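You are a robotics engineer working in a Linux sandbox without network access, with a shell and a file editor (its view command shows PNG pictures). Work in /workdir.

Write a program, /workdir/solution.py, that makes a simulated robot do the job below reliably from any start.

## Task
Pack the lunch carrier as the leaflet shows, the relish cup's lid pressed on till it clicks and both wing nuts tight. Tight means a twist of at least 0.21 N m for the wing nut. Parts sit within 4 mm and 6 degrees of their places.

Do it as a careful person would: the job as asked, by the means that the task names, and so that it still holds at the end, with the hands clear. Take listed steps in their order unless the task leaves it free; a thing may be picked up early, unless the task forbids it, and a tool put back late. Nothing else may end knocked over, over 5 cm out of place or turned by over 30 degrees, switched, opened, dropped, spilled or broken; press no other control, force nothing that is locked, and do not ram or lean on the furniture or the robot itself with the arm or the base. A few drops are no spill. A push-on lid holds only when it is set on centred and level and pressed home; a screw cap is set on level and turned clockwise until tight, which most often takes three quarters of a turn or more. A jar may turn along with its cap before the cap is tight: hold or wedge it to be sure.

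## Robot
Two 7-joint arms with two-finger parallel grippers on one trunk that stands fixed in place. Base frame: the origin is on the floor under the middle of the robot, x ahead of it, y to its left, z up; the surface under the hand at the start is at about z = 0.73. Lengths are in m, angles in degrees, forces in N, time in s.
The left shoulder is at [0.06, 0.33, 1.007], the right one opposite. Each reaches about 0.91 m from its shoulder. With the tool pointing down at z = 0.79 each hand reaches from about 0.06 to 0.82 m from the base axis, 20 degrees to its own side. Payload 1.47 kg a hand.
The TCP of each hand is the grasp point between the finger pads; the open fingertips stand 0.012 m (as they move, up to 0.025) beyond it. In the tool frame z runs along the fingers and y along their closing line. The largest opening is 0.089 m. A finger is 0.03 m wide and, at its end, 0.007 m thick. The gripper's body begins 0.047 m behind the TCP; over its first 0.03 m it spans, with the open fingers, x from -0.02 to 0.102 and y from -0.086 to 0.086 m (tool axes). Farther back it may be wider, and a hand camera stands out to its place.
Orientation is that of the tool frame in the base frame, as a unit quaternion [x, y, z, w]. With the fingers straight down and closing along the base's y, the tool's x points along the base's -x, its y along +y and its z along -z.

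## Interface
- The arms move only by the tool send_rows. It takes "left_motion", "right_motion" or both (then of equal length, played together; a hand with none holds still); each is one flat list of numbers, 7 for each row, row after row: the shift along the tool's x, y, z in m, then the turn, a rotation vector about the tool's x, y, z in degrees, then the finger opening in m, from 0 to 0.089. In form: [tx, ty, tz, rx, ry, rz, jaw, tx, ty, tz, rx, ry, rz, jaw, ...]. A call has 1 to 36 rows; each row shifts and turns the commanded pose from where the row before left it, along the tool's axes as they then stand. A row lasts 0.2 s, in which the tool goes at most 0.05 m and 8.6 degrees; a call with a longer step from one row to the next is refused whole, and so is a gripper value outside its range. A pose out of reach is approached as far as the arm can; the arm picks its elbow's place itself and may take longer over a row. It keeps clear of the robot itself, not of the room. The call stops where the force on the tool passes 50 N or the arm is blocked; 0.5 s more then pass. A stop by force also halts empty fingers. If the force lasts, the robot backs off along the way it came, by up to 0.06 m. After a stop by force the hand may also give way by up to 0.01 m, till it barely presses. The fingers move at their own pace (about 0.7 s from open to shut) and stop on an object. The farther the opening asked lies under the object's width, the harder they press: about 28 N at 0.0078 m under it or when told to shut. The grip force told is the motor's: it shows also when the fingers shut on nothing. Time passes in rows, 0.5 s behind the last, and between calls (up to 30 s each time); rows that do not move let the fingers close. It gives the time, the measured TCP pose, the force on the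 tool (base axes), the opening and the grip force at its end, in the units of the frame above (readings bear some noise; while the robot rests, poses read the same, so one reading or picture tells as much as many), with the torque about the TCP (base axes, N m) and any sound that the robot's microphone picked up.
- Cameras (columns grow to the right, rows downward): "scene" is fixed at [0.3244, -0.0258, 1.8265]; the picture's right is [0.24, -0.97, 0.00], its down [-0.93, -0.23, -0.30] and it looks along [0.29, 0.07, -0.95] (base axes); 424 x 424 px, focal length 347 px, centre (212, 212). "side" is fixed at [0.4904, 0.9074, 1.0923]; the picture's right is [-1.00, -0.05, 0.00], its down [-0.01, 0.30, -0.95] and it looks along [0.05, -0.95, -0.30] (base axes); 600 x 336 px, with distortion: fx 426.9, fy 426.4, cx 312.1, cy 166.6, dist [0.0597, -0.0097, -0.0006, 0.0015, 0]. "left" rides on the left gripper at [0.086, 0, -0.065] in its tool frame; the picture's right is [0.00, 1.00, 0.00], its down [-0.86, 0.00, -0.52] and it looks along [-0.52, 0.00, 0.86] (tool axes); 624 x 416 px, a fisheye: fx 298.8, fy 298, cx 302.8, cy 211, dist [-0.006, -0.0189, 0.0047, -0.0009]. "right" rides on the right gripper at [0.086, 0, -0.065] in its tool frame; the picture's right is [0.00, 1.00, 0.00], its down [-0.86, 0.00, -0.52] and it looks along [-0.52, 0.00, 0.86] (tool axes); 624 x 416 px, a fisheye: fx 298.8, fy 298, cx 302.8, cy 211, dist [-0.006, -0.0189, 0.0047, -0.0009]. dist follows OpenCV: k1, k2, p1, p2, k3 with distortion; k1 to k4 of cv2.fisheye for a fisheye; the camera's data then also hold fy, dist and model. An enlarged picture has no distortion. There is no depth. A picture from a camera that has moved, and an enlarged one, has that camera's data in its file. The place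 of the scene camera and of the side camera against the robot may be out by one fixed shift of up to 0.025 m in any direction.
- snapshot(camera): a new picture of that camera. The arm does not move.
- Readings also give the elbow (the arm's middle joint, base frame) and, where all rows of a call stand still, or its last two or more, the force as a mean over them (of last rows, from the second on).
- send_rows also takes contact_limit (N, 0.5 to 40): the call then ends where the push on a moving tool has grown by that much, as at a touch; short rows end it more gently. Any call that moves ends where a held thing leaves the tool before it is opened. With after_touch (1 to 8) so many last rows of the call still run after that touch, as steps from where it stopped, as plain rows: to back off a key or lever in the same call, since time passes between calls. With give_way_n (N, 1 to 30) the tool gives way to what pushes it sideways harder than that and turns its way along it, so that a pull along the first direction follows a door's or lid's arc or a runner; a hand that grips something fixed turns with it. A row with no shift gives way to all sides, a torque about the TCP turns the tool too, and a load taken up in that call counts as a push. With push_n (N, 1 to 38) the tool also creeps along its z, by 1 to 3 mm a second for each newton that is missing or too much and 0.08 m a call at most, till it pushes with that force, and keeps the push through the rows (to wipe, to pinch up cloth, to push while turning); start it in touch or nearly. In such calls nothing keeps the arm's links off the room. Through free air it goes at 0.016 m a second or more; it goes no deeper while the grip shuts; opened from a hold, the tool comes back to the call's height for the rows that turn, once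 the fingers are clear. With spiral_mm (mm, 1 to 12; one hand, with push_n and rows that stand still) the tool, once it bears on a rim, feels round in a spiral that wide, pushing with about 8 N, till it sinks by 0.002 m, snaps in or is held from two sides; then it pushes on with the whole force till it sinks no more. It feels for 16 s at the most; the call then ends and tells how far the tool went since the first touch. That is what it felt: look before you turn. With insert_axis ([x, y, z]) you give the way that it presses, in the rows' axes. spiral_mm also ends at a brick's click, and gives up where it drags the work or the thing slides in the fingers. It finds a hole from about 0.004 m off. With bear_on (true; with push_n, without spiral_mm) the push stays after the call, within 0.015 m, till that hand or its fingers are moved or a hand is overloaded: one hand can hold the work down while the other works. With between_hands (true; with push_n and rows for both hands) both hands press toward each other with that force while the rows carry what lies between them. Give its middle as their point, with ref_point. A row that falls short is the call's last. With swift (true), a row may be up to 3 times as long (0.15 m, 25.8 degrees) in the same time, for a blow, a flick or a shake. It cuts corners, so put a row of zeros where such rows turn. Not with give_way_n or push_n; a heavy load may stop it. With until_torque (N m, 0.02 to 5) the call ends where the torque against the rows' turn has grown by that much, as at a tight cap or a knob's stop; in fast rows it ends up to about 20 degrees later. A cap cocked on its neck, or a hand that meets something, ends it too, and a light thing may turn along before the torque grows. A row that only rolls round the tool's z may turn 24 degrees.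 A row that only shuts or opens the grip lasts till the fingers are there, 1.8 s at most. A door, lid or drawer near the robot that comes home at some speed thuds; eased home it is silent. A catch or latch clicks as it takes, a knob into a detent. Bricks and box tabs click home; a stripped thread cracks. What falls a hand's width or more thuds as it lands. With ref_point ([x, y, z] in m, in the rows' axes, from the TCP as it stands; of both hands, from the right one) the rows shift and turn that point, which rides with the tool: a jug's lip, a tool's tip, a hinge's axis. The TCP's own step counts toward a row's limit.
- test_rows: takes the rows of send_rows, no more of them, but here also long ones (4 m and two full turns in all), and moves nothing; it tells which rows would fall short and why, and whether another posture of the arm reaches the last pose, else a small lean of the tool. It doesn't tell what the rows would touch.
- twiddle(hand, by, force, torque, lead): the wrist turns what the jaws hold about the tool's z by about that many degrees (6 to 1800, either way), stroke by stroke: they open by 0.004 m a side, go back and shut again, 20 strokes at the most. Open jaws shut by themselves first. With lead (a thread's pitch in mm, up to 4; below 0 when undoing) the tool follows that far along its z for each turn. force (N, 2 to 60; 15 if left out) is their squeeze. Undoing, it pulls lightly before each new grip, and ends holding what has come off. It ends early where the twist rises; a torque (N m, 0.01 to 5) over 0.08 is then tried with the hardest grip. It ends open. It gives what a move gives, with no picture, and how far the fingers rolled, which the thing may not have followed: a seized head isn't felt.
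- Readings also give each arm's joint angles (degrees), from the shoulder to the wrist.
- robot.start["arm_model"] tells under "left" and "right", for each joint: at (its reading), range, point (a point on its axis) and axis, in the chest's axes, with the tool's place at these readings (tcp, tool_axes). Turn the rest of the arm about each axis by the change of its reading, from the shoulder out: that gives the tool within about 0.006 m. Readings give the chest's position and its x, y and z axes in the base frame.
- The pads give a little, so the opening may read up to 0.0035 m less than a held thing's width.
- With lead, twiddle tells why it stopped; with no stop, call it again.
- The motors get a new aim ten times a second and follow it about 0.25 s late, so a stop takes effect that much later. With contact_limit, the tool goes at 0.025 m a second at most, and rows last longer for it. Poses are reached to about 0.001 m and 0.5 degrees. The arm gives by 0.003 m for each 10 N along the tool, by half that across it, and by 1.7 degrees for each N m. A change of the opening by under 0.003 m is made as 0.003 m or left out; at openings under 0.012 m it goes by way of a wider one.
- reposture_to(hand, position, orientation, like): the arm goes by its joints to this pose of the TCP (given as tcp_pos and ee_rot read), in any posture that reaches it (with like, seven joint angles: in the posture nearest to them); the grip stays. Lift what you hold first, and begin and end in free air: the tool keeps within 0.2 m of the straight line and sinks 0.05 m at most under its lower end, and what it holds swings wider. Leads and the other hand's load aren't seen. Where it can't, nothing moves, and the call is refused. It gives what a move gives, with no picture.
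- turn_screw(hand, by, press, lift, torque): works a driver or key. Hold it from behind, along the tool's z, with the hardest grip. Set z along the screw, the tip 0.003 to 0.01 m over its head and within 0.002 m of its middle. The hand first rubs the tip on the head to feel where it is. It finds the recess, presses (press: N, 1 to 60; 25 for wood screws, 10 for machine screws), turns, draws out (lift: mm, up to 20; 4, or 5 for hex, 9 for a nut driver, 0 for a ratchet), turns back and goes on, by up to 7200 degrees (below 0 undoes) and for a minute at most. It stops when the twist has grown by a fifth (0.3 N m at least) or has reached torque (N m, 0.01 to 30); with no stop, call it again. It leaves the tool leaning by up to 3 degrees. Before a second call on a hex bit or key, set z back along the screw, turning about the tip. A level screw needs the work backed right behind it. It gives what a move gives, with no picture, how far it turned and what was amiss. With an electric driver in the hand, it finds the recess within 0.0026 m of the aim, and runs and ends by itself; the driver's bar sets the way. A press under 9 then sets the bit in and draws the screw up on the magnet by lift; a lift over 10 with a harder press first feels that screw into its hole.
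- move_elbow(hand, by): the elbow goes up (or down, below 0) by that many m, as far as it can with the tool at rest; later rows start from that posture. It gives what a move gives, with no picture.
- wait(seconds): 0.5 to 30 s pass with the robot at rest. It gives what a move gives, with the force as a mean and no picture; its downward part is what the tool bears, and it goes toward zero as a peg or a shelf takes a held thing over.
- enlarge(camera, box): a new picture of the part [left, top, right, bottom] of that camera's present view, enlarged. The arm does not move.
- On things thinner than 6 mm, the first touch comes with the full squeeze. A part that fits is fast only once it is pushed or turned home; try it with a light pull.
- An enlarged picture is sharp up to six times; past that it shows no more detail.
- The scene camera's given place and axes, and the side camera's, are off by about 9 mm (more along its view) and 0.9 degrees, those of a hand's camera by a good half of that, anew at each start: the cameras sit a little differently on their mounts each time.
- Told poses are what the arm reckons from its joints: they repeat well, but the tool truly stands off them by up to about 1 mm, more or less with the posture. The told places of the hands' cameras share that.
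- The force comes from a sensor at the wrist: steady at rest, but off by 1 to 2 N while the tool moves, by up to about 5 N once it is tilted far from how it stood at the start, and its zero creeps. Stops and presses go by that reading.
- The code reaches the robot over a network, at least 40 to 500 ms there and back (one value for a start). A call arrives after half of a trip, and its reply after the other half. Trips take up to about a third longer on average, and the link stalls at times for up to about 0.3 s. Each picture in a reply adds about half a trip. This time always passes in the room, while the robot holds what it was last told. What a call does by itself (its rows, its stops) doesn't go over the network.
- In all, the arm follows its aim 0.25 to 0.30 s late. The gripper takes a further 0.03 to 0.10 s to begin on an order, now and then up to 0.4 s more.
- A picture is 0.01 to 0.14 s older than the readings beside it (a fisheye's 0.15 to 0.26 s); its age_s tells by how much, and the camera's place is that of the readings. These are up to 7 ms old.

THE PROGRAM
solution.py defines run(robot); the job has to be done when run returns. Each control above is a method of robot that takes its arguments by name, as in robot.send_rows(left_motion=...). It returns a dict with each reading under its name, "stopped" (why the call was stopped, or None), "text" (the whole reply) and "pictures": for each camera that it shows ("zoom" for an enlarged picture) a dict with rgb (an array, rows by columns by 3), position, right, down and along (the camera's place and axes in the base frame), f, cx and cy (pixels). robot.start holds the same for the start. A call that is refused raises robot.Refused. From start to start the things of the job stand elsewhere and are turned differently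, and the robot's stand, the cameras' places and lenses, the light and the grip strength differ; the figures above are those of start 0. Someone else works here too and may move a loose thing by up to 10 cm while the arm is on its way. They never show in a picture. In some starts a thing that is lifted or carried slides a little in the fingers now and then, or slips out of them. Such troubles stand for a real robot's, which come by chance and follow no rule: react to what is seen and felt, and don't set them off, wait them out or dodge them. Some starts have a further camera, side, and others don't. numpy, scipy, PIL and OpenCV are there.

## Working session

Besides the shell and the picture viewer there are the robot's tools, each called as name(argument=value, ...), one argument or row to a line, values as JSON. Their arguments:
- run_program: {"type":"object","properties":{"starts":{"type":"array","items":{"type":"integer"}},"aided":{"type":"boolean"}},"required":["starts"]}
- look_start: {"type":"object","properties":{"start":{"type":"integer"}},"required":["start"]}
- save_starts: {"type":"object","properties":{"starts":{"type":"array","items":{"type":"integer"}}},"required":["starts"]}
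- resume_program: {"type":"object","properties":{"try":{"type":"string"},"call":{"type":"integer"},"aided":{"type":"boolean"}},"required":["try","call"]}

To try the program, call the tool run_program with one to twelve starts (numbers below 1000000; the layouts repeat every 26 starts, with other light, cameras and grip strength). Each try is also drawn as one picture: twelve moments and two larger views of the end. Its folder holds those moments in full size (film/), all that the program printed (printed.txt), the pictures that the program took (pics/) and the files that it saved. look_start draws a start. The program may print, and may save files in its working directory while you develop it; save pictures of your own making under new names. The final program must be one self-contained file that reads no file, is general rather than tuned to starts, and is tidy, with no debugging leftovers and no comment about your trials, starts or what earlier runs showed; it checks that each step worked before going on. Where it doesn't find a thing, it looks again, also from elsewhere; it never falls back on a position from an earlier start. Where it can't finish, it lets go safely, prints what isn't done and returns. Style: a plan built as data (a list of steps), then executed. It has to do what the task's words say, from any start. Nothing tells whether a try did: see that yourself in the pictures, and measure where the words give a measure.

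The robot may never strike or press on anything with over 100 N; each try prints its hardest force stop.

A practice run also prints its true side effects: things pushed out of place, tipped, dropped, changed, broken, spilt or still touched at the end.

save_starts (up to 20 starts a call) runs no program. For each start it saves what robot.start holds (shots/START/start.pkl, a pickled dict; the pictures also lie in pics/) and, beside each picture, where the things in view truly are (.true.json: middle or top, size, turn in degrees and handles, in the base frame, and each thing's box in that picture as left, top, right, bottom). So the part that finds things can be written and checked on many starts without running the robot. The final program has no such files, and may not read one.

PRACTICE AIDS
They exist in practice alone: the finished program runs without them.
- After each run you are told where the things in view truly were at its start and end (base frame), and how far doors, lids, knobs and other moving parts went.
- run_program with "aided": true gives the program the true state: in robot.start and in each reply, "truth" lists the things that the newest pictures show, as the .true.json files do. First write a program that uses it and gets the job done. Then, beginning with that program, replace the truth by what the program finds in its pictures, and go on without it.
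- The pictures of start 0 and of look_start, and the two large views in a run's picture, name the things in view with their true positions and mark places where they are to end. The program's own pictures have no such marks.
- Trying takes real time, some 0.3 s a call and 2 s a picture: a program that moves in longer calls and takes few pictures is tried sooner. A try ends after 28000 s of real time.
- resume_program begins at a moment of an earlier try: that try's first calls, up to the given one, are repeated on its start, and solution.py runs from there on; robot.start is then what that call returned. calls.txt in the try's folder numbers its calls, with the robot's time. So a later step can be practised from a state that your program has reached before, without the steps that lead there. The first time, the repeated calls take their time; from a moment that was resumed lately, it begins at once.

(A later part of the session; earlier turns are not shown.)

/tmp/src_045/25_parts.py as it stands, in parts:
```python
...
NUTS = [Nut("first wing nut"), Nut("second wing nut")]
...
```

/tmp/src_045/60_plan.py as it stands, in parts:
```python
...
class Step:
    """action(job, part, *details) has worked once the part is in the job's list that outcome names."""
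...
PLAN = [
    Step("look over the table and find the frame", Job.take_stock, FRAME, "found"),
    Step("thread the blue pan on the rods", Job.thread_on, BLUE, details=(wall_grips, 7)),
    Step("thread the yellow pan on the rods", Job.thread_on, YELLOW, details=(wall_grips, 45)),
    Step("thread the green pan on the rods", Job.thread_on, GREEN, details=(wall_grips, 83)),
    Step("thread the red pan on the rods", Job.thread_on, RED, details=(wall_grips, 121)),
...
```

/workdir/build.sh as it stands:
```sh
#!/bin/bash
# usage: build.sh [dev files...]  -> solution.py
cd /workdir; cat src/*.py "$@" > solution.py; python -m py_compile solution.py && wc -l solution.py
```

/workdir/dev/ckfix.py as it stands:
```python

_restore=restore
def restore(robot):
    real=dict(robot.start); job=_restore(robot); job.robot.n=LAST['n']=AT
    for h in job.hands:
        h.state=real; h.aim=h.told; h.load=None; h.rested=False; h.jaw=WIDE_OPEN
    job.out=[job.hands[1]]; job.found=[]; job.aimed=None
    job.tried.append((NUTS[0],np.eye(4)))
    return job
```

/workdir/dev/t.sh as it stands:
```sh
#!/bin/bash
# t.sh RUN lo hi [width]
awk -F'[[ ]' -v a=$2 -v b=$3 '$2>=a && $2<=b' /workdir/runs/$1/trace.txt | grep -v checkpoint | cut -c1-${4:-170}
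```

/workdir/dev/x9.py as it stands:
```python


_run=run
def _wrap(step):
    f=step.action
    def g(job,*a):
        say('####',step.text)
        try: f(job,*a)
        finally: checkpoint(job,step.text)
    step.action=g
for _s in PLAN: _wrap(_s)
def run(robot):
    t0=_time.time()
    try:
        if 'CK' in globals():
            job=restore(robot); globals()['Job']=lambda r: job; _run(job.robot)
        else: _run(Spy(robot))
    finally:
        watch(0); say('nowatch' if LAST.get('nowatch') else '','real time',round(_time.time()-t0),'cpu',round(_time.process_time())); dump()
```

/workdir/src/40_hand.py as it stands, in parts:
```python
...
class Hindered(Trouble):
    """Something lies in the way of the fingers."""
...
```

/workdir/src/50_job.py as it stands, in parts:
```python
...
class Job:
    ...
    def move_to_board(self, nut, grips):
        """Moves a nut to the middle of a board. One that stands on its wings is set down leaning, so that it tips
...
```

```bash
cd /workdir; dev/t.sh 047_start157 480 800 190 | head -70
```

```text
[480 0s] #### look over the table and find the frame
[487 921s] survey l (0.62, 0.29)  known 9
[494 933s] survey r (0.62, 0.29)  known 9
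[498 940s] follow pan lid [572.1 124.9 887.3] y179.9 t2.8 q0.56 frame [572.4 125.5 729.5] y73.4 t0.0
[499 940s] follow handle [572.5 123.1 884.7] y73.5 t0.7 q0.77 frame [572.2 122.3 729.5] y73.3 t0.0
[499 940s] #### set the first wing nut on a rod
[508 951s] survey r (0.62, 0.29) second wing nut:0.64 known 10
[508 951s] == first wing nut right grip [-3.5 28.7 11.5] y7.5 t96.0 at [ 762.7 -261.8  738.6] y-122.0 t90.1
[513 971s] sight first wing nut [ 760.  -262.5  745.3] y-121.7 t91.0 q0.72
[513 971s] == first wing nut right grip [-3.1 23.3 11.8] y7.5 t96.0 at [ 760.  -262.5  745.3] y-121.7 t91.0
[517 978s] sight first wing nut [ 759.9 -262.   744.9] y-121.4 t90.8 q0.69
[519 982s] feel True tool [ 748.5 -258.7  769.8] y-121.7 t168.5 F [0.  0.2 0.3]
[520 984s] feel False tool [ 748.2 -259.   767.5] y-121.7 t168.5 F [-0.5  0.5  1. ]
[521 986s] closed r [ 748.2 -259.1  767.5] y-121.7 t168.5 lag [ 0.1 -0.1 -0. ] F [-0.1  0.2  0.4] M [-0.05  0.    0.01] jaw 19.5 25.5
[522 988s] feel True load [ 760.  -261.6  770.1] y-121.5 t90.5 F [-0.3  0.3  0.1]
[527 999s] hold vs plan [-0.3  0.1  0.3  0.7 -0.8 -0. ] q0.82 jaw 19.5 25.4
[529 1005s] feel False load [ 521.1 -227.3  744.5] y-31.4 t90.9 F [-0.3  0.3  0.8]
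[531 1008s] put down at [ 521.2 -227.2  745.2] y-31.4 t90.8
[531 1008s] == first wing nut right grip [-4.3 20.2 20. ] y90.0 t90.0 at [ 521.1 -227.3  744.5] y-31.4 t90.9
[536 1022s] sight first wing nut [ 521.2 -226.7  744.4] y-30.5 t90.1 q0.80
[536 1022s] == first wing nut right grip [-4.3 20.2 20. ] y90.0 t90.0 at [ 521.2 -226.7  744.4] y-30.5 t90.1
[540 1029s] sight first wing nut [ 521.1 -227.5  744.2] y-30.4 t90.3 q0.76
[542 1033s] feel True tool [ 512.7 -245.2  767. ] y59.7 t174.1 F [-0.4  0.3  0.3]
[543 1035s] feel False tool [ 512.6 -245.3  764.4] y59.7 t174.1 F [-0.7  0.5  0.9]
[544 1037s] closed r [ 513.2 -245.6  765. ] y59.7 t174.2 lag [ 0.1  0.6 -0.7] F [ 0.  -0.2  1.2] M [-0.05 -0.09  0.  ] jaw 32.0 26.0
[545 1039s] feel True load [ 521.  -227.8  768.9] y-30.4 t90.3 F [-0.5  0.5 -0.2]
[547 1040s] hold vs plan [-0.1 -0.2  0.5 -0.5  0.   0.5] q0.78 jaw 32.0 25.1
[551 1060s] feel True load [521.4  22.6 973.7] y178.4 t0.1 F [-0.3  0.3  0.1]
[552 1062s] feel True load [521.1  22.8 964. ] y178.4 t0.1 F [-0.3  0.3  0. ]
[554 1063s] rod [550.   51.3 929.2] was [551.   51.4 929.5] elev -17 q0.66
[555 1069s] feel True load [580.9  82.5 989.4] y178.4 t0.2 F [-0.4  0.3  0. ]
[556 1070s] feel True load [580.9  82.5 978.8] y178.6 t0.3 F [-0.5  0.3  0. ]
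[558 1072s] rod [550.5  52.3 929.9] was [551.   51.4 929.5] elev -15 q0.61
[558 1072s] frame [571.7 123.5 729.9] y73.0 t0.0 miss 0.20
[563 1079s] hold vs plan [-0.1 -0.2  0.6 -0.4  0.   0.2] q0.82 jaw 32.0 26.1
[575 1099s] lined [-0.1  0.6  0.4] asked [ 0.5 -1.2  0.2]
[576 1102s] feel False load [549.9  52.9 925.3] y177.7 t0.2 F [-0.8  0.7  0.9]
[581 1108s] sight first wing nut [550.   52.7 925.4] y176.7 t0.3 q0.77
[584 1120s] >>> The carrier is packed and both wing nuts are tight.
[584 1120s]  real time 367 cpu 19
```

```bash
cd /workdir; cat > /tmp/cut.py <<'E'
AT=480
def _scoop(job,nut):
    job.centred.append(nut); job.move_to_board(nut,scooping_grips); raise Hindered('practice')
PLAN[:]=PLAN[:11]+[Step('scoop',_scoop,NUTS[0],'centred')]+PLAN[11:12]
E
./build.sh dev/hooks.py runs/043_start157/ck_423.txt dev/ckfix.py /tmp/cut.py dev/x9.py
```

```text
2251 solution.py
```

resume_program(
  try="045_start157",
  call=480,
)

```text
start 157: the program ran to its end; ended at 1746 s after 416 calls; force stops 0; side effects: none; picture: runs/048_start157/film.png
truly, at the start (base frame, m): carrier frame middle [0.572, 0.125, 0.83], turned -107.0 degrees; blue lunch pan middle [0.518, -0.248, 0.759], turned 20.0 degrees; yellow lunch pan middle [0.529, 0.549, 0.759], turned 152.0 degrees; green lunch pan middle [0.568, -0.062, 0.759], turned -174.0 degrees; red lunch pan middle [0.507, 0.347, 0.759], turned -35.0 degrees; relish cup middle [0.741, 0.366, 0.75], turned -91.0 degrees; lunch pan lid middle [0.741, 0.481, 0.751], turned -91.0 degrees; carrier handle middle [0.735, -0.11, 0.778], turned -90.0 degrees; relish cup lid middle [0.739, 0.284, 0.744], turned -91.0 degrees; wing nut middle [0.754, -0.254, 0.745], turned -122.0 degrees; wing nut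 middle [0.784, -0.19, 0.745], turned 141.0 degrees; parts board middle [0.63, -0.165, 0.734], turned -90.0 degrees; parts board middle [0.636, 0.403, 0.734], turned -91.0 degrees
truly, at the end (base frame, m): carrier frame middle [0.571, 0.124, 0.83], turned -107.0 degrees; blue lunch pan middle [0.572, 0.123, 0.757], turned -107.0 degrees; yellow lunch pan middle [0.572, 0.124, 0.795], turned 74.0 degrees; green lunch pan middle [0.572, 0.124, 0.833], turned -106.0 degrees; red lunch pan middle [0.571, 0.124, 0.871], turned -107.0 degrees; lunch pan lid middle [0.572, 0.124, 0.9], turned 169.0 degrees; carrier handle middle [0.572, 0.123, 0.925], turned -106.0 degrees; wing nut middle [0.508, 0.346, 0.744], turned 13.0 degrees; wing nut middle [0.592, 0.195, 0.935], turned -122.0 degrees; parts board middle [0.636, 0.403, 0.734], turned -91.0 degrees
truly, parts that move: second towel arm turns from 0 (shut) to 122 (open) degrees: 77 at the start, 77 to 77 on the way, 77 at the end
[573 1085s] Could not scoop: practice.
[632 1208s] Could not set the first wing nut on a rod: the fingers met something on their way round the first wing nut.
[682 1311s] Could not set the first wing nut on a rod: the left hand finds no place to look from.
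[744 1432s] Could not set the first wing nut on a rod: the right arm was stopped: stopped in row 6 (right hand): the held thing left the tool; the commanded pose is now the measured one.
[797 1526s] Could not set the first wing nut on a rod: the first wing nut is not in the fingers as it was.
[861 1655s] Could not set the first wing nut on a rod: the first wing nut is not in the fingers as it was.
[896 1746s] The carrier is packed and both wing nuts are tight.
```

```bash
cd /workdir; dev/t.sh 048_start157 480 900 190 | head -60; cp /tmp/final_045.py solution.py
```

```text
[480 0s] #### look over the table and find the frame
[487 921s] survey l (0.62, 0.29)  known 9
[493 932s] survey r (0.62, 0.29)  known 9
[497 939s] follow pan lid [572.1 124.7 887.1] y179.9 t2.4 q0.56 frame [572.4 125.3 729.5] y73.4 t0.0
[498 939s] follow handle [572.6 123.1 884.7] y73.6 t0.5 q0.78 frame [572.3 122.3 729.5] y73.4 t0.0
[498 939s] #### scoop
[513 950s] survey r (0.62, 0.29) second wing nut:0.12 known 9
[530 980s] survey l (0.62, 0.29) second wing nut:0.38 known 9
[545 1005s] survey l (0.62, 0.08) second wing nut:0.37 known 9
[558 1038s] survey r (0.62, 0.08) second wing nut:0.38 known 10
[558 1038s] == first wing nut right grip [-6.2 18.9  8.6] y-162.6 t89.0 at [ 761.1 -261.6  744.7] y-121.1 t91.0
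[560 1057s] == first wing nut right grip [-6.2 18.9  8.6] y-162.6 t89.0 at [ 761.1 -261.6  744.7] y-121.1 t91.0
[563 1062s] feel True tool [ 753.3 -257.   764.7] y89.6 t179.7 F [-0.2  0.5  0.3]
[564 1064s] closed r [ 753.4 -257.   765. ] y89.6 t179.6 lag [-0.1  0.1 -0.5] F [-0.4  0.6  0.7] M [-0.06 -0.06  0.01] jaw 19.1 25.4
[565 1066s] feel True load [ 761.1 -261.5  769.8] y-121.1 t91.0 F [-0.3  0.4 -0.6]
[571 1082s] feel False load [ 524.5 -240.8  744.8] y-121.1 t91.2 F [-0.2  0.6  0.6]
[573 1085s] put down at [ 524.  -242.2  745.2] y-121.1 t91.0
[573 1085s] >>> Could not scoop: practice.
[573 1085s] #### look over the table and find the frame
[583 1105s] survey l (0.62, 0.29)  known 9
[590 1117s] survey r (0.62, 0.29)  known 9
[594 1124s] follow pan lid [572.  124.1 887.3] y179.9 t3.5 q0.53 frame [572.2 124.7 729.5] y73.4 t0.0
[595 1124s] follow handle [572.4 123.  884.5] y73.4 t0.6 q0.78 frame [572.  122.2 729.5] y73.2 t0.0
[595 1124s] #### set the first wing nut on a rod
[601 1134s] seek first wing nut z738 q0.73 [ 519.1 -222.1  757.9] y65.4 t165.2
[606 1134s] survey r (0.62, 0.29) second wing nut:0.16 known 10
[606 1134s] == first wing nut right grip [ 0.   2.1 -8. ] y0.0 t6.0 at [ 519.1 -222.1  757.9] y65.4 t165.2
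[611 1159s] sight first wing nut [ 518.2 -222.2  759.9] y65.5 t165.0 q0.68
[611 1159s] == first wing nut right grip [ 0.   2.1 -8. ] y0.0 t6.0 at [ 518.2 -222.2  759.9] y65.5 t165.0
[615 1169s] sight first wing nut [ 518.2 -222.5  759.8] y65.3 t165.5 q0.76
[617 1174s] feel False tool [ 521.7 -220.3  774.9] y65.3 t164.6 F [-0.1  0.7  0.7]
[617 1174s] == first wing nut right grip [-3.4  0.3 -4. ] y66.0 t14.5 at [ 518.2 -222.5  759.8] y65.3 t165.5
[619 1181s] == first wing nut right grip [-3.4  0.3 -4. ] y66.0 t14.5 at [ 518.2 -222.5  759.8] y65.3 t165.5
[622 1186s] feel True tool [ 516.4 -225.2  764. ] y-0.3 t179.6 F [-0.2  0.6  0.2]
[623 1188s] closed r [ 516.1 -225.3  765. ] y-0.4 t179.7 lag [-1.3  0.7 -0.5] F [-0.6  0.2  2. ] M [-0.12 -0.01  0.  ] jaw 13.3 26.2
[624 1190s] feel True load [ 517.5 -223.4  784.7] y65.3 t165.5 F [-0.2  0.7  0.1]
[630 1204s] feel False load [564.  -56.2 764. ] y64.9 t150.4 F [0.1 0.4 0.9]
[632 1208s] put down at [564.6 -56.2 758.9] y65.3 t150.2
[632 1208s] >>> Could not set the first wing nut on a rod: the fingers met something on their way round the first wing nut.
[632 1208s] #### look over the table and find the frame
[640 1224s] survey l (0.62, 0.29)  known 9
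[647 1236s] survey r (0.62, 0.29)  known 9
[651 1243s] follow pan lid [571.9 124.3 886.9] y179.7 t1.5 q0.55 frame [572.1 124.9 729.5] y73.2 t0.0
[652 1243s] follow handle [572.6 123.  884.6] y73.5 t0.7 q0.77 frame [572.2 122.2 729.5] y73.3 t0.0
[652 1243s] #### set the first wing nut on a rod
[659 1253s] seek first wing nut z738 q0.78 [568.8 -48.8 748.4] y-77.1 t116.5
[661 1253s] survey r (0.62, 0.29) second wing nut:0.75 known 11
[661 1253s] == first wing nut left grip [-0.  23.5 10.9] y-90.0 t67.5 at [568.8 -48.8 748.4] y-77.1 t116.5
[668 1278s] sight first wing nut [567.3 -48.5 746.4] y-77.7 t116.7 q0.80
[668 1278s] == first wing nut left grip [-0.  23.6 10.9] y-90.0 t67.5 at [567.3 -48.5 746.4] y-77.7 t116.7
[672 1286s] sight first wing nut [567.3 -48.7 747.2] y-77.6 t116.6 q0.76
[674 1290s] feel True tool [548.2 -51.7 763.6] y12.5 t175.1 F [ 0.  -0.2 -0.5]
[675 1292s] feel False tool [548.3 -51.9 762.6] y12.5 t175.1 F [-0.1 -0.1 -0.3]
[676 1293s] closed l [548.5 -52.  763.4] y12.5 t175.0 lag [ 0.2  0.1 -0.8] F [-0.3 -0.1  1.2] M [0.04 0.02 0.03] jaw 32.0 25.7
[677 1295s] feel True load [567.4 -48.6 772.3] y-77.5 t116.6 F [-0.1 -0.3 -0.7]
[679 1297s] hold vs plan [ 0.1  0.3  1.5 -1.  -0.6  0.1] q0.76 jaw 32.0 26.1
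[682 1311s] >>> Could not set the first wing nut on a rod: the left hand finds no place to look from.
[682 1311s] #### look over the table and find the frame
[684 1314s] feel True load [ 595.2  194.2 1115.8] y-17.0 t0.3 F [-1.2 -2.1  0.2]
[690 1328s] hold vs plan [ 0.1  0.3  1.5 -1.  -0.6  0.1] q0.77 jaw 32.0 25.5
```

```bash
cd /workdir; ls; cat build.sh; wc -l src/*; dev/t.sh 048_start157 660 900 200 | head -200
```

```text
__pycache__
build.sh
dev
pics
runs
shots
solution.py
src
start0
#!/bin/bash
# usage: build.sh [dev files...]  -> solution.py
cd /workdir; cat src/*.py "$@" > solution.py; python -m py_compile solution.py && wc -l solution.py
   233 src/10_geometry.py
    37 src/20_gripper.py
   186 src/25_parts.py
   217 src/30_vision.py
   165 src/35_finding.py
   278 src/40_hand.py
   151 src/45_grips.py
   778 src/50_job.py
    64 src/60_plan.py
  2109 total
[661 1253s] survey r (0.62, 0.29) second wing nut:0.75 known 11
[661 1253s] == first wing nut left grip [-0.  23.5 10.9] y-90.0 t67.5 at [568.8 -48.8 748.4] y-77.1 t116.5
[668 1278s] sight first wing nut [567.3 -48.5 746.4] y-77.7 t116.7 q0.80
[668 1278s] == first wing nut left grip [-0.  23.6 10.9] y-90.0 t67.5 at [567.3 -48.5 746.4] y-77.7 t116.7
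[672 1286s] sight first wing nut [567.3 -48.7 747.2] y-77.6 t116.6 q0.76
[674 1290s] feel True tool [548.2 -51.7 763.6] y12.5 t175.1 F [ 0.  -0.2 -0.5]
[675 1292s] feel False tool [548.3 -51.9 762.6] y12.5 t175.1 F [-0.1 -0.1 -0.3]
[676 1293s] closed l [548.5 -52.  763.4] y12.5 t175.0 lag [ 0.2  0.1 -0.8] F [-0.3 -0.1  1.2] M [0.04 0.02 0.03] jaw 32.0 25.7
[677 1295s] feel True load [567.4 -48.6 772.3] y-77.5 t116.6 F [-0.1 -0.3 -0.7]
[679 1297s] hold vs plan [ 0.1  0.3  1.5 -1.  -0.6  0.1] q0.76 jaw 32.0 26.1
[682 1311s] >>> Could not set the first wing nut on a rod: the left hand finds no place to look from.
[682 1311s] #### look over the table and find the frame
[684 1314s] feel True load [ 595.2  194.2 1115.8] y-17.0 t0.3 F [-1.2 -2.1  0.2]
[690 1328s] hold vs plan [ 0.1  0.3  1.5 -1.  -0.6  0.1] q0.77 jaw 32.0 25.5
[692 1334s] feel False load [504.9 354.  747.5] y12.8 t116.4 F [ 0.3  0.1 -0.8]
[694 1337s] put down at [503.7 355.7 748.5] y12.4 t116.6
[698 1346s] survey l (0.62, 0.29)  known 9
[704 1357s] survey r (0.62, 0.29)  known 9
[714 1364s] follow pan lid [572.3 124.9 887. ] y179.9 t1.6 q0.00 frame [572.5 125.4 729.5] y73.3 t0.0
[715 1364s] follow handle [572.8 123.2 884.5] y73.5 t0.7 q0.77 frame [572.4 122.4 729.5] y73.3 t0.0
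[715 1364s] #### set the first wing nut on a rod
[722 1384s] seek first wing nut z738 q0.73 [ 557.8 -225.6  744. ] y19.9 t89.7
[727 1384s] survey r (0.62, 0.29) second wing nut:0.14 known 10
[727 1384s] == first wing nut right grip [-2.3 21.7 20. ] y90.0 t90.0 at [ 557.8 -225.6  744. ] y19.9 t89.7
[732 1410s] sight first wing nut [ 556.2 -225.8  743.5] y19.7 t90.1 q0.86
[732 1410s] == first wing nut right grip [-4.3 20.4 20. ] y90.0 t90.0 at [ 556.2 -225.8  743.5] y19.7 t90.1
[736 1416s] sight first wing nut [ 556.3 -225.9  744.7] y20.3 t90.3 q0.83
[738 1421s] feel True tool [ 563.5 -243.1  767. ] y110.4 t174.4 F [0.  0.6 0.4]
[739 1423s] feel False tool [ 564.3 -242.9  764.4] y110.4 t174.5 F [0.3 0.7 0.8]
[740 1424s] closed r [ 564.9 -242.9  765.2] y110.4 t174.5 lag [-0.2  0.5 -0.9] F [0.5 0.8 1.6] M [-0.08 -0.02  0.01] jaw 32.0 25.5
[741 1427s] feel True load [ 556.  -226.3  769.6] y20.3 t90.3 F [-0.2  0.6  0. ]
[743 1428s] hold vs plan [-0.1  0.4  1.2 -0.  -0.2 -0.6] q0.84 jaw 32.0 26.4
[744 1432s] stop: stopped in row 6 (right hand): the held thing left the tool; the commanded pose is now the measured one
[744 1432s] >>> Could not set the first wing nut on a rod: the right arm was stopped: stopped in row 6 (right hand): the held thing left the tool; the commanded pose is now the measured one.
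[744 1432s] #### look over the table and find the frame
[752 1449s] survey l (0.62, 0.29)  known 9
[759 1461s] survey r (0.62, 0.29)  known 9
[769 1468s] follow pan lid [572.3 124.6 887.1] y179.9 t1.3 q0.00 frame [572.6 125.2 729.5] y73.3 t0.0
[770 1468s] follow handle [572.8 123.  884.7] y73.6 t0.7 q0.76 frame [572.5 122.2 729.5] y73.4 t0.0
[770 1468s] #### set the first wing nut on a rod
[776 1487s] seek first wing nut z738 q0.79 [ 590.2 -198.6  745.8] y111.3 t89.8
[781 1487s] survey r (0.62, 0.29) second wing nut:0.14 known 10
[781 1487s] == first wing nut right grip [ 2.3 22.3 20. ] y-90.0 t90.0 at [ 590.2 -198.6  745.8] y111.3 t89.8
[786 1508s] sight first wing nut [ 589.  -198.2  744.8] y110.7 t90.1 q0.85
[786 1508s] == first wing nut right grip [ 5.8 17.8 20. ] y-90.0 t90.0 at [ 589.  -198.2  744.8] y110.7 t90.1
[790 1514s] sight first wing nut [ 588.6 -198.7  744.8] y110.9 t90.2 q0.85
[792 1518s] feel True tool [ 607.6 -191.7  765.9] y20.6 t179.3 F [-0.2  0.8  0.9]
[793 1521s] feel False tool [ 607.8 -191.9  762.7] y20.6 t179.4 F [-0.8  0.7  3.3]
[794 1523s] closed r [ 608.  -191.6  763.8] y21.1 t179.5 lag [ 0.3 -0.2 -1.1] F [ 0.  -1.1  3.4] M [-0.19 -0.05  0.01] jaw 31.6 25.6
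[795 1525s] feel True load [ 588.8 -198.4  769.1] y110.9 t90.1 F [-0.4  0.8  0.4]
[797 1526s] >>> Could not set the first wing nut on a rod: the first wing nut is not in the fingers as it was.
[797 1526s] #### look over the table and find the frame
[799 1540s] feel True load [ 590.2 -197.7  991.6] y110.9 t90.1 F [-0.1  0.8  0.3]
[806 1553s] feel False load [ 505.2 -240.6  744.4] y110.8 t90.4 F [-0.3  0.9  0.8]
[808 1556s] put down at [ 505.7 -240.3  745. ] y110.9 t90.2
[814 1567s] survey l (0.62, 0.29)  known 9
[821 1579s] survey r (0.62, 0.29)  known 9
[831 1586s] follow pan lid [572.1 124.5 887. ] y179.9 t0.3 q0.00 frame [572.3 125.  729.5] y73.4 t0.0
[832 1586s] follow handle [572.7 123.1 884.7] y73.5 t0.7 q0.77 frame [572.3 122.2 729.5] y73.3 t0.0
[832 1586s] #### set the first wing nut on a rod
[838 1605s] seek first wing nut z738 q0.79 [ 502.8 -225.3  741.6] y106.7 t89.9
[843 1605s] survey r (0.62, 0.29) second wing nut:0.18 known 10
[843 1605s] == first wing nut left grip [ 6.  18.3 20. ] y90.0 t90.0 at [ 502.8 -225.3  741.6] y106.7 t89.9
[850 1638s] sight first wing nut [ 502.8 -225.   743.5] y106.2 t90.1 q0.86
[850 1638s] == first wing nut left grip [ 6.  19.2 17.5] y-90.0 t82.9 at [ 502.8 -225.   743.5] y106.2 t90.1
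[854 1643s] sight first wing nut [ 502.9 -225.3  743.7] y106.9 t90.0 q0.80
[856 1647s] feel True tool [ 514.3 -220.4  766. ] y-166.0 t172.5 F [ 0.3 -0.4 -0.9]
[857 1650s] feel False tool [ 514.3 -220.9  763.4] y-166.0 t172.5 F [-0.1 -0.2  0.7]
[858 1652s] closed l [ 514.7 -220.4  764.5] y-165.9 t172.5 lag [-0.7  0.4 -1. ] F [ 0.6 -0.1  1.8] M [0.02 0.06 0.04] jaw 13.3 25.7
[859 1654s] feel True load [ 503.  -225.3  768.3] y106.7 t90.0 F [ 0.2 -0.1 -0.8]
[861 1655s] >>> Could not set the first wing nut on a rod: the first wing nut is not in the fingers as it was.
[861 1655s] #### set the first wing nut on a rod
[863 1669s] feel True load [ 476.6 -191.6  992.8] y106.8 t89.9 F [ 0.1 -0.2 -1.3]
[865 1670s] hold vs plan [ 3.2  9.5  8.5 -1.1 -1.3 -2.6] q0.68 jaw 13.3 26.0
[869 1695s] feel True load [577.9 223.7 990.9] y-1.4 t0.2 F [-0.9 -1.7  0.9]
[870 1696s] feel True load [578.2 223.6 980.2] y-1.4 t0.2 F [-1.3 -1.5  0.7]
[872 1698s] rod [591.8 195.9 929.6] was [593.5 193.1 929.5] elev -19 q0.74
[873 1704s] feel True load [ 623.5  164.2 1006. ] y-1.3 t0.2 F [-1.2 -1.6  0.5]
[874 1705s] feel True load [623.4 164.2 996.3] y-1.3 t0.2 F [-1.3 -1.6  0.3]
[876 1706s] rod [591.8 195.9 929.8] was [593.5 193.1 929.5] elev -15 q0.62
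[876 1706s] frame [571.4 124.8 729.7] y74.0 t0.0 miss 0.07
[880 1712s] hold vs plan [ 3.1  9.4  8.6 -1.  -1.9 -3.5] q0.66 jaw 13.3 26.2
[887 1724s] lined [ 0.3 -0.2 -0.1] asked [ 0.3 -1.  -0.9]
[888 1727s] feel False load [591.7 196.  925.2] y-1.1 t0.2 F [-1.2 -1.8  1.4]
[893 1733s] sight first wing nut [592. 196. 925.] y58.8 t0.0 q0.80
[896 1746s] >>> The carrier is packed and both wing nuts are tight.
[896 1746s]  real time 1427 cpu 147
```

```bash
cd /workdir; cat src/50_job.py | sed -n 1,400p
```

```text
# ---------------------------------------------------------------- the job

LOOSE_PARTS = [FRAME, *PANS, HANDLE, PAN_LID, CUP, CUP_LID]
LID_TOP = 165  # mm from the foot of the frame to the top of the pan lid
NUT_ENTRY = 4.6  # mm that a nut slips over the rod's tip before its thread takes
SEATED = 2.3 * MM
AROUND = list(0.8 * MM * np.array([0 * X, X, -X, Y, -Y, 0 * X]))
WING_OPENING, LAST_ROLL, FINAL_TURN = 0.016, 140, 70
TIGHT = 0.38  # N m, with a margin for the wrist sensor and the friction of the thread
SURVEY_SPOTS = [(0.62, 0.29), (0.62, 0.08), (0.62, 0.48), (0.52, 0.18), (0.52, 0.40), (0.68, 0.20)]


def hands_apart(A, B):
    """The least distance between two grippers."""
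    points = carry(inv(A) @ B, HAND_SKIN)
    return min(solid.distance(points).min() for solid in BODY_SOLIDS + CAMERA_SOLIDS)


def crowding(hand, T, other, U):
    """0 if two arms keep well apart at these poses, and infinite if they would meet."""
    apart = np.linalg.norm(hand.bones(T)[:, None] - other.bones(U), axis=2).min()
    return max(0, 0.22 - apart) / 0.03 if apart > 0.14 else np.inf


def backed_off(T):
    return shifted(T, 0.006 * Z - 0.08 * T[:3, 2])


def foot_of(part, T):
    """The point under the middle of a part, at the height that it rests on."""
    points = carry(T, part.skin)
    return np.r_[(points.min(0) + points.max(0))[:2] / 2, points[:, 2].min()]


def sits(part, T, seat):
    """Whether a part at the pose T is on its seat. A nut that is anywhere near is on the rod, and that has moved."""
    off, (aside, rise) = inv(seat) @ T, (9 * MM, 3 * MM) if part in NUTS else (3 * MM, 4 * MM)
    turned = len(part.marks) > 1 and abs(wrap(yaw_of(off), 180)) > 4
    cocked = tilt_of(off) > (2 if part in PANS else 4)
    return bool(np.linalg.norm(off[:2, 3]) < aside and abs(off[2, 3]) < rise and not cocked and not turned)


class Job:
    """places holds the pose of each part that is known, homes the point on which each last lay on the table.
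    packed lists the parts that ride on the frame; aimed is the part on its way there, with its seat on the frame.
    tried lists the tool poses that were used on each part, so that another try goes another way."""

    def __init__(self, robot):
        self.robot = robot
        self.hands = [Hand(robot, "left"), Hand(robot, "right")]
        self.places, self.homes, self.aimed = {}, {}, None
        self.found, self.packed, self.centred, self.snug, self.fastened = [], [], [], [], []
        self.out, self.tried = [], []

    # Moving about.

    @property
    def ceiling(self):
        return TABLE_Z + (0.255 if HANDLE in self.packed else 0.222)

    def move(self, hand, goal):
        if hand not in self.out:
            self.out.append(hand)
        hand.go(hand.raised(hand.pose, self.ceiling), hand.raised(goal, self.ceiling))
        if hand.twisted and not hand.load:
            hand.untwist_arm()
            hand.go(hand.raised(goal, self.ceiling))
        hand.lift_elbow()
        hand.go(goal)

    def travel(self, hand, goal):
        """Moves one hand, with the other out of the way."""
        for other in [h for h in self.out if h is not hand]:
            self.park(other)
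        self.move(hand, goal)

    def park(self, hand):
        self.move(hand, hand.parked)
        self.out.remove(hand)

    def obstacles(self, without=()):
        return np.vstack([np.zeros((0, 3))] + [carry(T, part.skin) for part, T in self.places.items()
                                               if part not in without])

    def cramp(self, T, opening, obstacles, back=Z, margin=2 * MM):
        """How tight a fit it is for the hand to come to T from the direction back."""
        near = obstacles[np.linalg.norm(obstacles[:, :2] - T[:2, 3], axis=1) < 0.2]
        points = carry(inv(T), np.vstack([near - h * back for h in (0, 0.015, 0.04, 0.08)] + [[(9, 9, 9)]]))
        points = points[points[:, 2] < max(0.05, points[:, 2].min() + MM)]
        skin = carry(T, HAND_SKIN)
        room = min([s.distance(points).min() for s in finger_solids(opening) + BODY_SOLIDS + CAMERA_SOLIDS]
                   + [skin[:, 2].min() - BOARD_Z - 0.005])
        overreach = max(0, skin[:, 0].max() - max(0.8, T[0, 3] + 0.04)) / 0.015
        return np.inf if room < margin else max(0, 1 - room / 0.02) ** 2 * 4 + overreach

    def easiest(self, hand, poses, opening, obstacles, rise, least=np.inf):
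        """Of some tool poses, each to be reached from that much higher, the easiest: (effort, its index)."""
        strains, best = [max(hand.strain(T), hand.strain(shifted(T, rise * Z))) for T in poses], None
        for k in np.argsort(strains):
            if strains[k] < least and (effort := strains[k] + self.cramp(poses[k], opening, obstacles)) < least:
                least, best = effort, k
        return (np.inf, None) if best is None else (least, best)

    def choose(self, part, grips, goals, rise):
        """The hand and the grip that take the part to one of the goals with least effort, and that goal's index."""
        at, obstacles = self.locate(part), self.obstacles(without=[part])
        options, least, choice = grips(at), np.inf, None
        for g in options:
            g.cost += sum(p is part and gap(T, at @ g.at)[1] < 12 for p, T in self.tried)
        options = [(g.cost + hand.strain(at @ g.at), hand, g) for g in options for hand in self.hands]
        for cost, hand, g in sorted(options, key=lambda option: option[0]):
            if cost < least:
                cost = g.cost + self.easiest(hand, [at @ g.at], g.opening, obstacles, 0.03, least - g.cost)[0]
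            if cost < least:
                more, k = self.easiest(hand, [goal @ g.at for goal in goals], g.opening, obstacles, rise, least - cost)
                if k is not None:
                    least, choice = cost + more, (hand, g, k)
        if choice is None:
            raise OutOfReach(f"there is no free way to take the {part.name}")
        return choice

    # Looking.

    def calibrate(self, hand):
        for y in (0.32, 0.2, 0.42, 0.26):
            hand.jaw = 0.05
            self.travel(hand, hand.posed(np.array([0.52, y * hand.outward, 1.0]), -Z, 0))
            mount, quality = find_mount([hand.zoom([180, 190, 430, 416])])
            if quality > 0.8:
                hand.mount = mount
                return
        raise Trouble(f"the {hand.side} camera does not show its fingers clearly")

    def overlook(self, hand, place):
        """A wide picture, nearly straight down, with the TCP at that place."""
        hand.jaw = WIDE_OPEN
        self.travel(hand, pose(place, rot(Y, -20) @ rot(X, 180)))
        return hand.wide()

    def seek(self, hand, view, part, z):
        """Searches a wide picture for a part at about the height z, and looks closer at what is small or may have
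        fallen over: (match, pose)."""
        view.screens = [(other, T) for other, T in self.places.items() if other in self.packed + NUTS]
        if part in NUTS:
            fits = (nut_near(part, blob, self.look(hand, [blob], 0.03)) for blob in brass_blobs(view, z)[:5])
            return next((fit for fit in fits if fit[0] > 0.55), NO_FIT)
        if not (part.fallen and part in self.homes):
            return spot(part, view, z)
        most, best = 0, NO_FIT
        for rests in [[UPRIGHT]] + part.fallen:
            score, T = spot(part, view, z, rests)
            if score > 0.4:
                close = self.look(hand, carry(T, part.skin), 0.02)
                score, T = rest_near(part, T, close, z, rests)
                if score > 0.55 and right_colour(part, T, close):
                    evidence = (score - 0.45) * len(seen_outline(part, T, close))
                    most, best = (evidence, (score, T)) if evidence > most else (most, best)
        return best

    def survey(self, hand, where, parts):
        """Looks over the table from one place for those of the parts that are not known."""
        view = self.overlook(hand, (where[0], 0.03 + where[1] * hand.outward, 1.0))
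        for part in [p for p in parts if p not in self.places]:
            score, T = self.seek(hand, view, part, TABLE_Z if part is FRAME else BOARD_Z)
            if (score > (0.45 if part is FRAME else 0.55) and abs(T[1, 3] - view.eye[1]) < 0.36
                    and all(np.linalg.norm((T - other)[:2, 3]) > 0.02 for other in self.places.values())):
                self.places[part] = T

    def locate(self, part):
        for where in SURVEY_SPOTS:
            for hand in sorted(self.hands, key=lambda h: h not in self.out):
                if part not in self.places:
                    self.survey(hand, where, NUTS if part in NUTS else LOOSE_PARTS)
        if part not in self.places:
            raise Trouble(f"the {part.name} is nowhere to be seen")
        return self.places[part]

    @property
    def screens(self):
        return [(part, self.places[part]) for part in self.packed]

    def look(self, hand, points, margin=0.006):
        view = hand.look(points, margin)
        view.screens += self.screens
        return view

    def measure(self, hand, part, guess, reach, swing=0):
        """Fits a part from close by, within reach (mm) of a guess: (match, pose)."""
        view = self.look(hand, carry(guess, part.skin), reach * MM)
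        fit = near_fit(part, guess, view, reach, swing)
        if fit[0] < 0.55 and part in NUTS:
            fit = near_fit(part, guess, view, reach, 90)
        dropped = part in self.homes and part in self.places and guess[2, 3] < BOARD_Z + 0.04
        if fit[0] < 0.7 and dropped and (leaning := leaning_fit(part, guess, view))[0] > max(0.65, fit[0] + 0.08):
            return leaning
        return fit

    def sight(self, hand, part, reach):
        score, T = self.measure(hand, part, self.places[part], reach)
        if score < 0.55:
            raise Trouble(f"the {part.name} is no longer where it was")
        self.places[part] = T
        return T

    def check_hold(self, hand):
        view = self.look(hand, carry(hand.pose @ hand.hold, hand.load.skin), 0.01)
        score, T = hold_fit(hand.load, view.tool @ hand.hold, view)
        if score < 0.55 or not hand.grips_something:
            raise Trouble(f"the {hand.load.name} is not in the fingers as it was")
        hand.hold = inv(view.tool) @ T

    def vantage(self, hand, point, like):
        """A pose above everything, turned much as like is, from which the camera looks steeply down on a point."""
        options, around = [], point + 0.01 * grid(SIDES, SIDES, (-1, 0))
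        yaws = 0, -30, 30, -60, 60, -100, 100, -140, 140, 180
        for yaw, ahead, aside in grid(yaws, (0.062, 0.1), (0, -0.045, 0.045)):
            T = pose(like[:3, 3], rot(Z, yaw) @ like[:3, :3])
            T = hand.raised(shifted(T, flat(point - carry(T, (ahead, aside, 0)))), self.ceiling)
            if hand.sees(T, around, self.screens).all():
                slant = np.linalg.norm(unit(hand.lens(T).eye - point)[:2])
                options.append((hand.strain(T) / 3 + 2 * slant + abs(yaw) / 90, len(options), T))
        if not options or not np.isfinite(min(options)[0]):
            raise Trouble(f"the {hand.side} hand finds no place to look from")
        return min(options)[2]

    def sight_rod(self, hand, side, reach):
        tip = rod_tip(self.places[FRAME], side)
        view = self.look(hand, carry(tip, [(0, 0, 0), (0, 0, -0.02)]), (reach + 6) * MM)
        score, T = rod_near(tip, view, reach)
        if score < 0.38:
            raise Trouble("a rod is not where it was")
        return side, view.eye, T[:3, 3]

    def side_of(self, nut):
        return np.sign(carry(inv(self.places[FRAME]), self.places[nut][:3, 3])[0])

    def move_carrier(self, frame):
        by = frame @ inv(self.places[FRAME])
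        for part in [FRAME] + self.packed:
            self.places[part] = levelled(by @ self.places[part])
            if part in NUTS:
                self.places[part][:2, 3] = rod_tip(frame, self.side_of(part))[:2, 3]

    def follow(self, top, seen):
        """Moves the carrier as a whole so that a part at its top is where it was seen."""
        was = self.places[top]
        yaw = wrap(yaw_of(seen) - yaw_of(was), 180) if top.period else 0
        self.move_carrier(level(flat(seen[:3, 3]), yaw) @ pose(-flat(was[:3, 3])) @ self.places[FRAME])

    def find_carrier(self):
        """Finds the carrier by its widest part in view, and measures it by the part that was last threaded on."""
        hand = self.out[0]
        for ahead, aside in ((0, 0), (0, 0.08), (0, -0.08), (0.07, 0), (-0.07, 0)):
            x, y = self.places[FRAME][:2, 3]
            view = self.overlook(hand, (x - 0.05 + ahead, y + aside, 1.04))
            if self.check_landing(hand, view):
                return
            top = [part for part in [FRAME] + self.packed if part in [FRAME, *PANS, HANDLE]][-1]
            mark = PAN_LID if PAN_LID in self.packed else top
            for score, seen in (near_fit(mark, self.places[mark], view, 8), spot(mark, view, self.places[mark][2, 3])):
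                if score > 0.35:
                    before = dict(self.places)
                    self.follow(mark, seen)
                    score, seen = self.measure(hand, top, self.places[top], 4, swing=0 if mark is top else 90)
                    if score > 0.5:
                        return self.follow(top, seen)
                    self.places = before
        raise Trouble("the carrier is nowhere to be seen")

    def check_landing(self, hand, view):
        """Looks on the carrier for a part that got lost on its way there."""
        if not self.aimed or self.aimed[0] in self.places:
            return False
        part, seat = self.aimed[0], self.places[FRAME] @ self.aimed[1]
        top = min(seat[2, 3] + 8 * MM, self.places[FRAME][2, 3] + LID_TOP * MM)
        score, T = self.seek(hand, view, part, top) if part.fallen else NO_FIT
        if T is None:
            score, T = self.measure(hand, part, seat, 5 if part in NUTS else 24)
        if score > 0.55:
            self.places[part] = T
            if sits(part, T, seat):
                self.pack(part)
        return score > 0.55

    def fit_frame(self, sightings):
        frame, miss = frame_from(self.places[FRAME], sightings)
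        if miss > 0.8 * MM:
            raise Trouble("the rods do not stand where they should")
        self.move_carrier(frame)

    def find_rods(self, hand, over, known=False):
        """Measures the frame by its rod tips, with the hand turned much as at the pose over, and gives the side of
        the rod nearer to the camera. If the frame is known, it is enough that this rod is still in its place."""
        tips = {side: rod_tip(self.places[FRAME], side)[:3, 3] for side in SIDES}
        sides, sightings = sorted(SIDES, key=lambda side: -carry(inv(over), tips[side])[0]), []
        for side in sides:
            self.travel(hand, self.vantage(hand, tips[side], over))
            sightings.append(self.sight_rod(hand, side, 7))
            if known and np.linalg.norm(sightings[0][2] - tips[sides[0]]) < 1 * MM:
                return side
        self.fit_frame(sightings)
        return sides[0]

    # Handling.

    def holder(self, part):
        """The hand that carries a part on its way to the carrier, if any."""
        carrying = [hand for hand in self.hands if hand.load is part and hand.grips_something]
        return carrying[0] if carrying and self.aimed and self.aimed[0] is part else None

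    def grasp(self, part, grips, goals, rise):
        """Closes a hand on a part so that it can go to one of the goals; gives the hand."""
        for height, reach in ((0.09, 12), (0.03, 4)):
            hand, g, _ = self.choose(part, grips, goals, rise)
            hand.jaw, over = g.opening, hand.drawn_in(shifted(self.places[part] @ g.at, height * Z))
            if np.less(gap(hand.pose, over), (0.1, 35)).all() and over[2, 3] < hand.pose[2, 3] < self.ceiling:
                hand.go(over)
            else:
                self.travel(hand, over)
            tool = (self.places[part] if g.roomy else self.sight(hand, part, reach)) @ g.at
        self.tried.append((part, tool))
        hand.go(shifted(tool, 0.03 * Z))
        touched = not hand.feel(shifted(tool, 2 * MM * bool(g.sink) * Z), 5, stride=4 * MM)
        if touched and gap(hand.pose, tool)[0] > 3.5 * MM:
            raise Hindered(f"the fingers met something on their way round the {part.name}")
        if g.sink:
            hand.feel(shifted(tool, -g.sink * Z), 3, stride=0.7 * MM)
        elif touched:
            hand.go(shifted(hand.pose, 1.5 * MM * Z))
        hand.close(g)
        return hand

    def pick(self, part, grips, goals, rise):
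        hand = self.grasp(part, grips, goals, rise)
        at = self.places.pop(part)
        if part not in self.homes or foot_of(part, at)[2] < BOARD_Z + 0.004:
            self.homes[part] = foot_of(part, at)
        hand.load, hand.hold, hand.attitude = part, inv(hand.pose) @ at, at
        for each in self.hands:
            each.heard.clear()
        start = hand.pose
        if not hand.feel(shifted(start, 0.025 * Z), 8, stride=5 * MM) and hand.grips_something:
            hand.go(start, stride=2 * MM)
            self.let_go(hand)
            raise Trouble(f"the {part.name} does not come free")
        if not hand.grips_something:
            raise Trouble(f"the {hand.side} hand gets no hold of the {part.name}")
        return hand

    def meeting(self, giver, taker, grips, goals, rise):
        """The pose in which a hand should hold its load out, and the other's grip that takes it on to a goal."""
        place, toward = np.array([0.55, 0.1 * giver.outward, 1.08]), -giver.outward * Y
        poses = [giver.posed(place, rot(Z, yaw) @ unit(toward - dip * Z), roll)
                 for yaw, dip, roll in grid(span(30, 30), (0, 0.4, 1), span(135, 22.5))]
        poses = [(strain, P) for P in poses if np.isfinite(strain := giver.strain(P))]
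        fingers = [solid.skin() for gape in (giver.jaw, giver.grip.opening) for solid in finger_solids(gape)]
        skin, least, choice = np.vstack([HAND_SKIN] + fingers) + place, np.inf, None
        for g in sorted(grips(UPRIGHT), key=lambda g: g.cost):
            cost, T = g.cost, shifted(giver.hold @ g.at, place)
            if cost < least:
                cost += self.cramp(T, g.opening, skin, -T[:3, 2], 3 * MM)
            if cost < least:
                cost += self.easiest(taker, [goal @ g.at for goal in goals], g.opening, self.obstacles(), rise)[0]
            for strain, P in poses if cost < least else []:
                T = P @ giver.hold @ g.at
                effort = cost + strain + max(taker.strain(T), taker.strain(backed_off(T)))
                if effort < least and (effort := effort + crowding(giver, P, taker, T)) < least:
                    least, choice = effort, (P, g)
        if choice is None:
            raise Trouble(f"the hands find no way to turn the {giver.load.name} upright")
        return choice

    def hand_over(self, part, grips, goals, rise):
        """Takes up a fallen part with one hand and passes it to the other, which it gives, the right way up."""
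        self.aimed = None
        giver = self.pick(part, FALLEN_GRIPS[part], [self.places[part]], 0.04)
        taker = next(hand for hand in self.hands if hand is not giver)
        self.check_hold(giver)
        held_out, g = self.meeting(giver, taker, grips, goals, rise)
        self.travel(giver, held_out)
        self.check_hold(giver)
        at, taker.jaw = giver.pose @ giver.hold, g.opening
        self.move(taker, backed_off(at @ g.at))
        taker.go(at @ g.at @ pose(-0.04 * Z))
        score, at = best_fit(part, [at], taker.look(carry(at, part.skin), 0.01), (4, 3, 2, 1.2, 0.7, 0.4))
        if score < 0.55:
            raise Trouble(f"the {taker.side} hand does not see the {part.name} in the other")
        if not taker.feel(at @ g.at, 5):
            raise Trouble(f"the fingers met something on their way round the {part.name}")
        taker.close(g)
        if not taker.grips_something:
            raise Trouble(f"the {taker.side} hand gets no hold of the {part.name}")
        taker.load, taker.hold, taker.attitude, giver.load = part, inv(taker.pose) @ at, UPRIGHT, None
        giver.set_jaw(giver.grip.opening)
        giver.go(giver.pose @ pose(-0.08 * Z), stride=0.012)
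        self.park(giver)
        return taker
```

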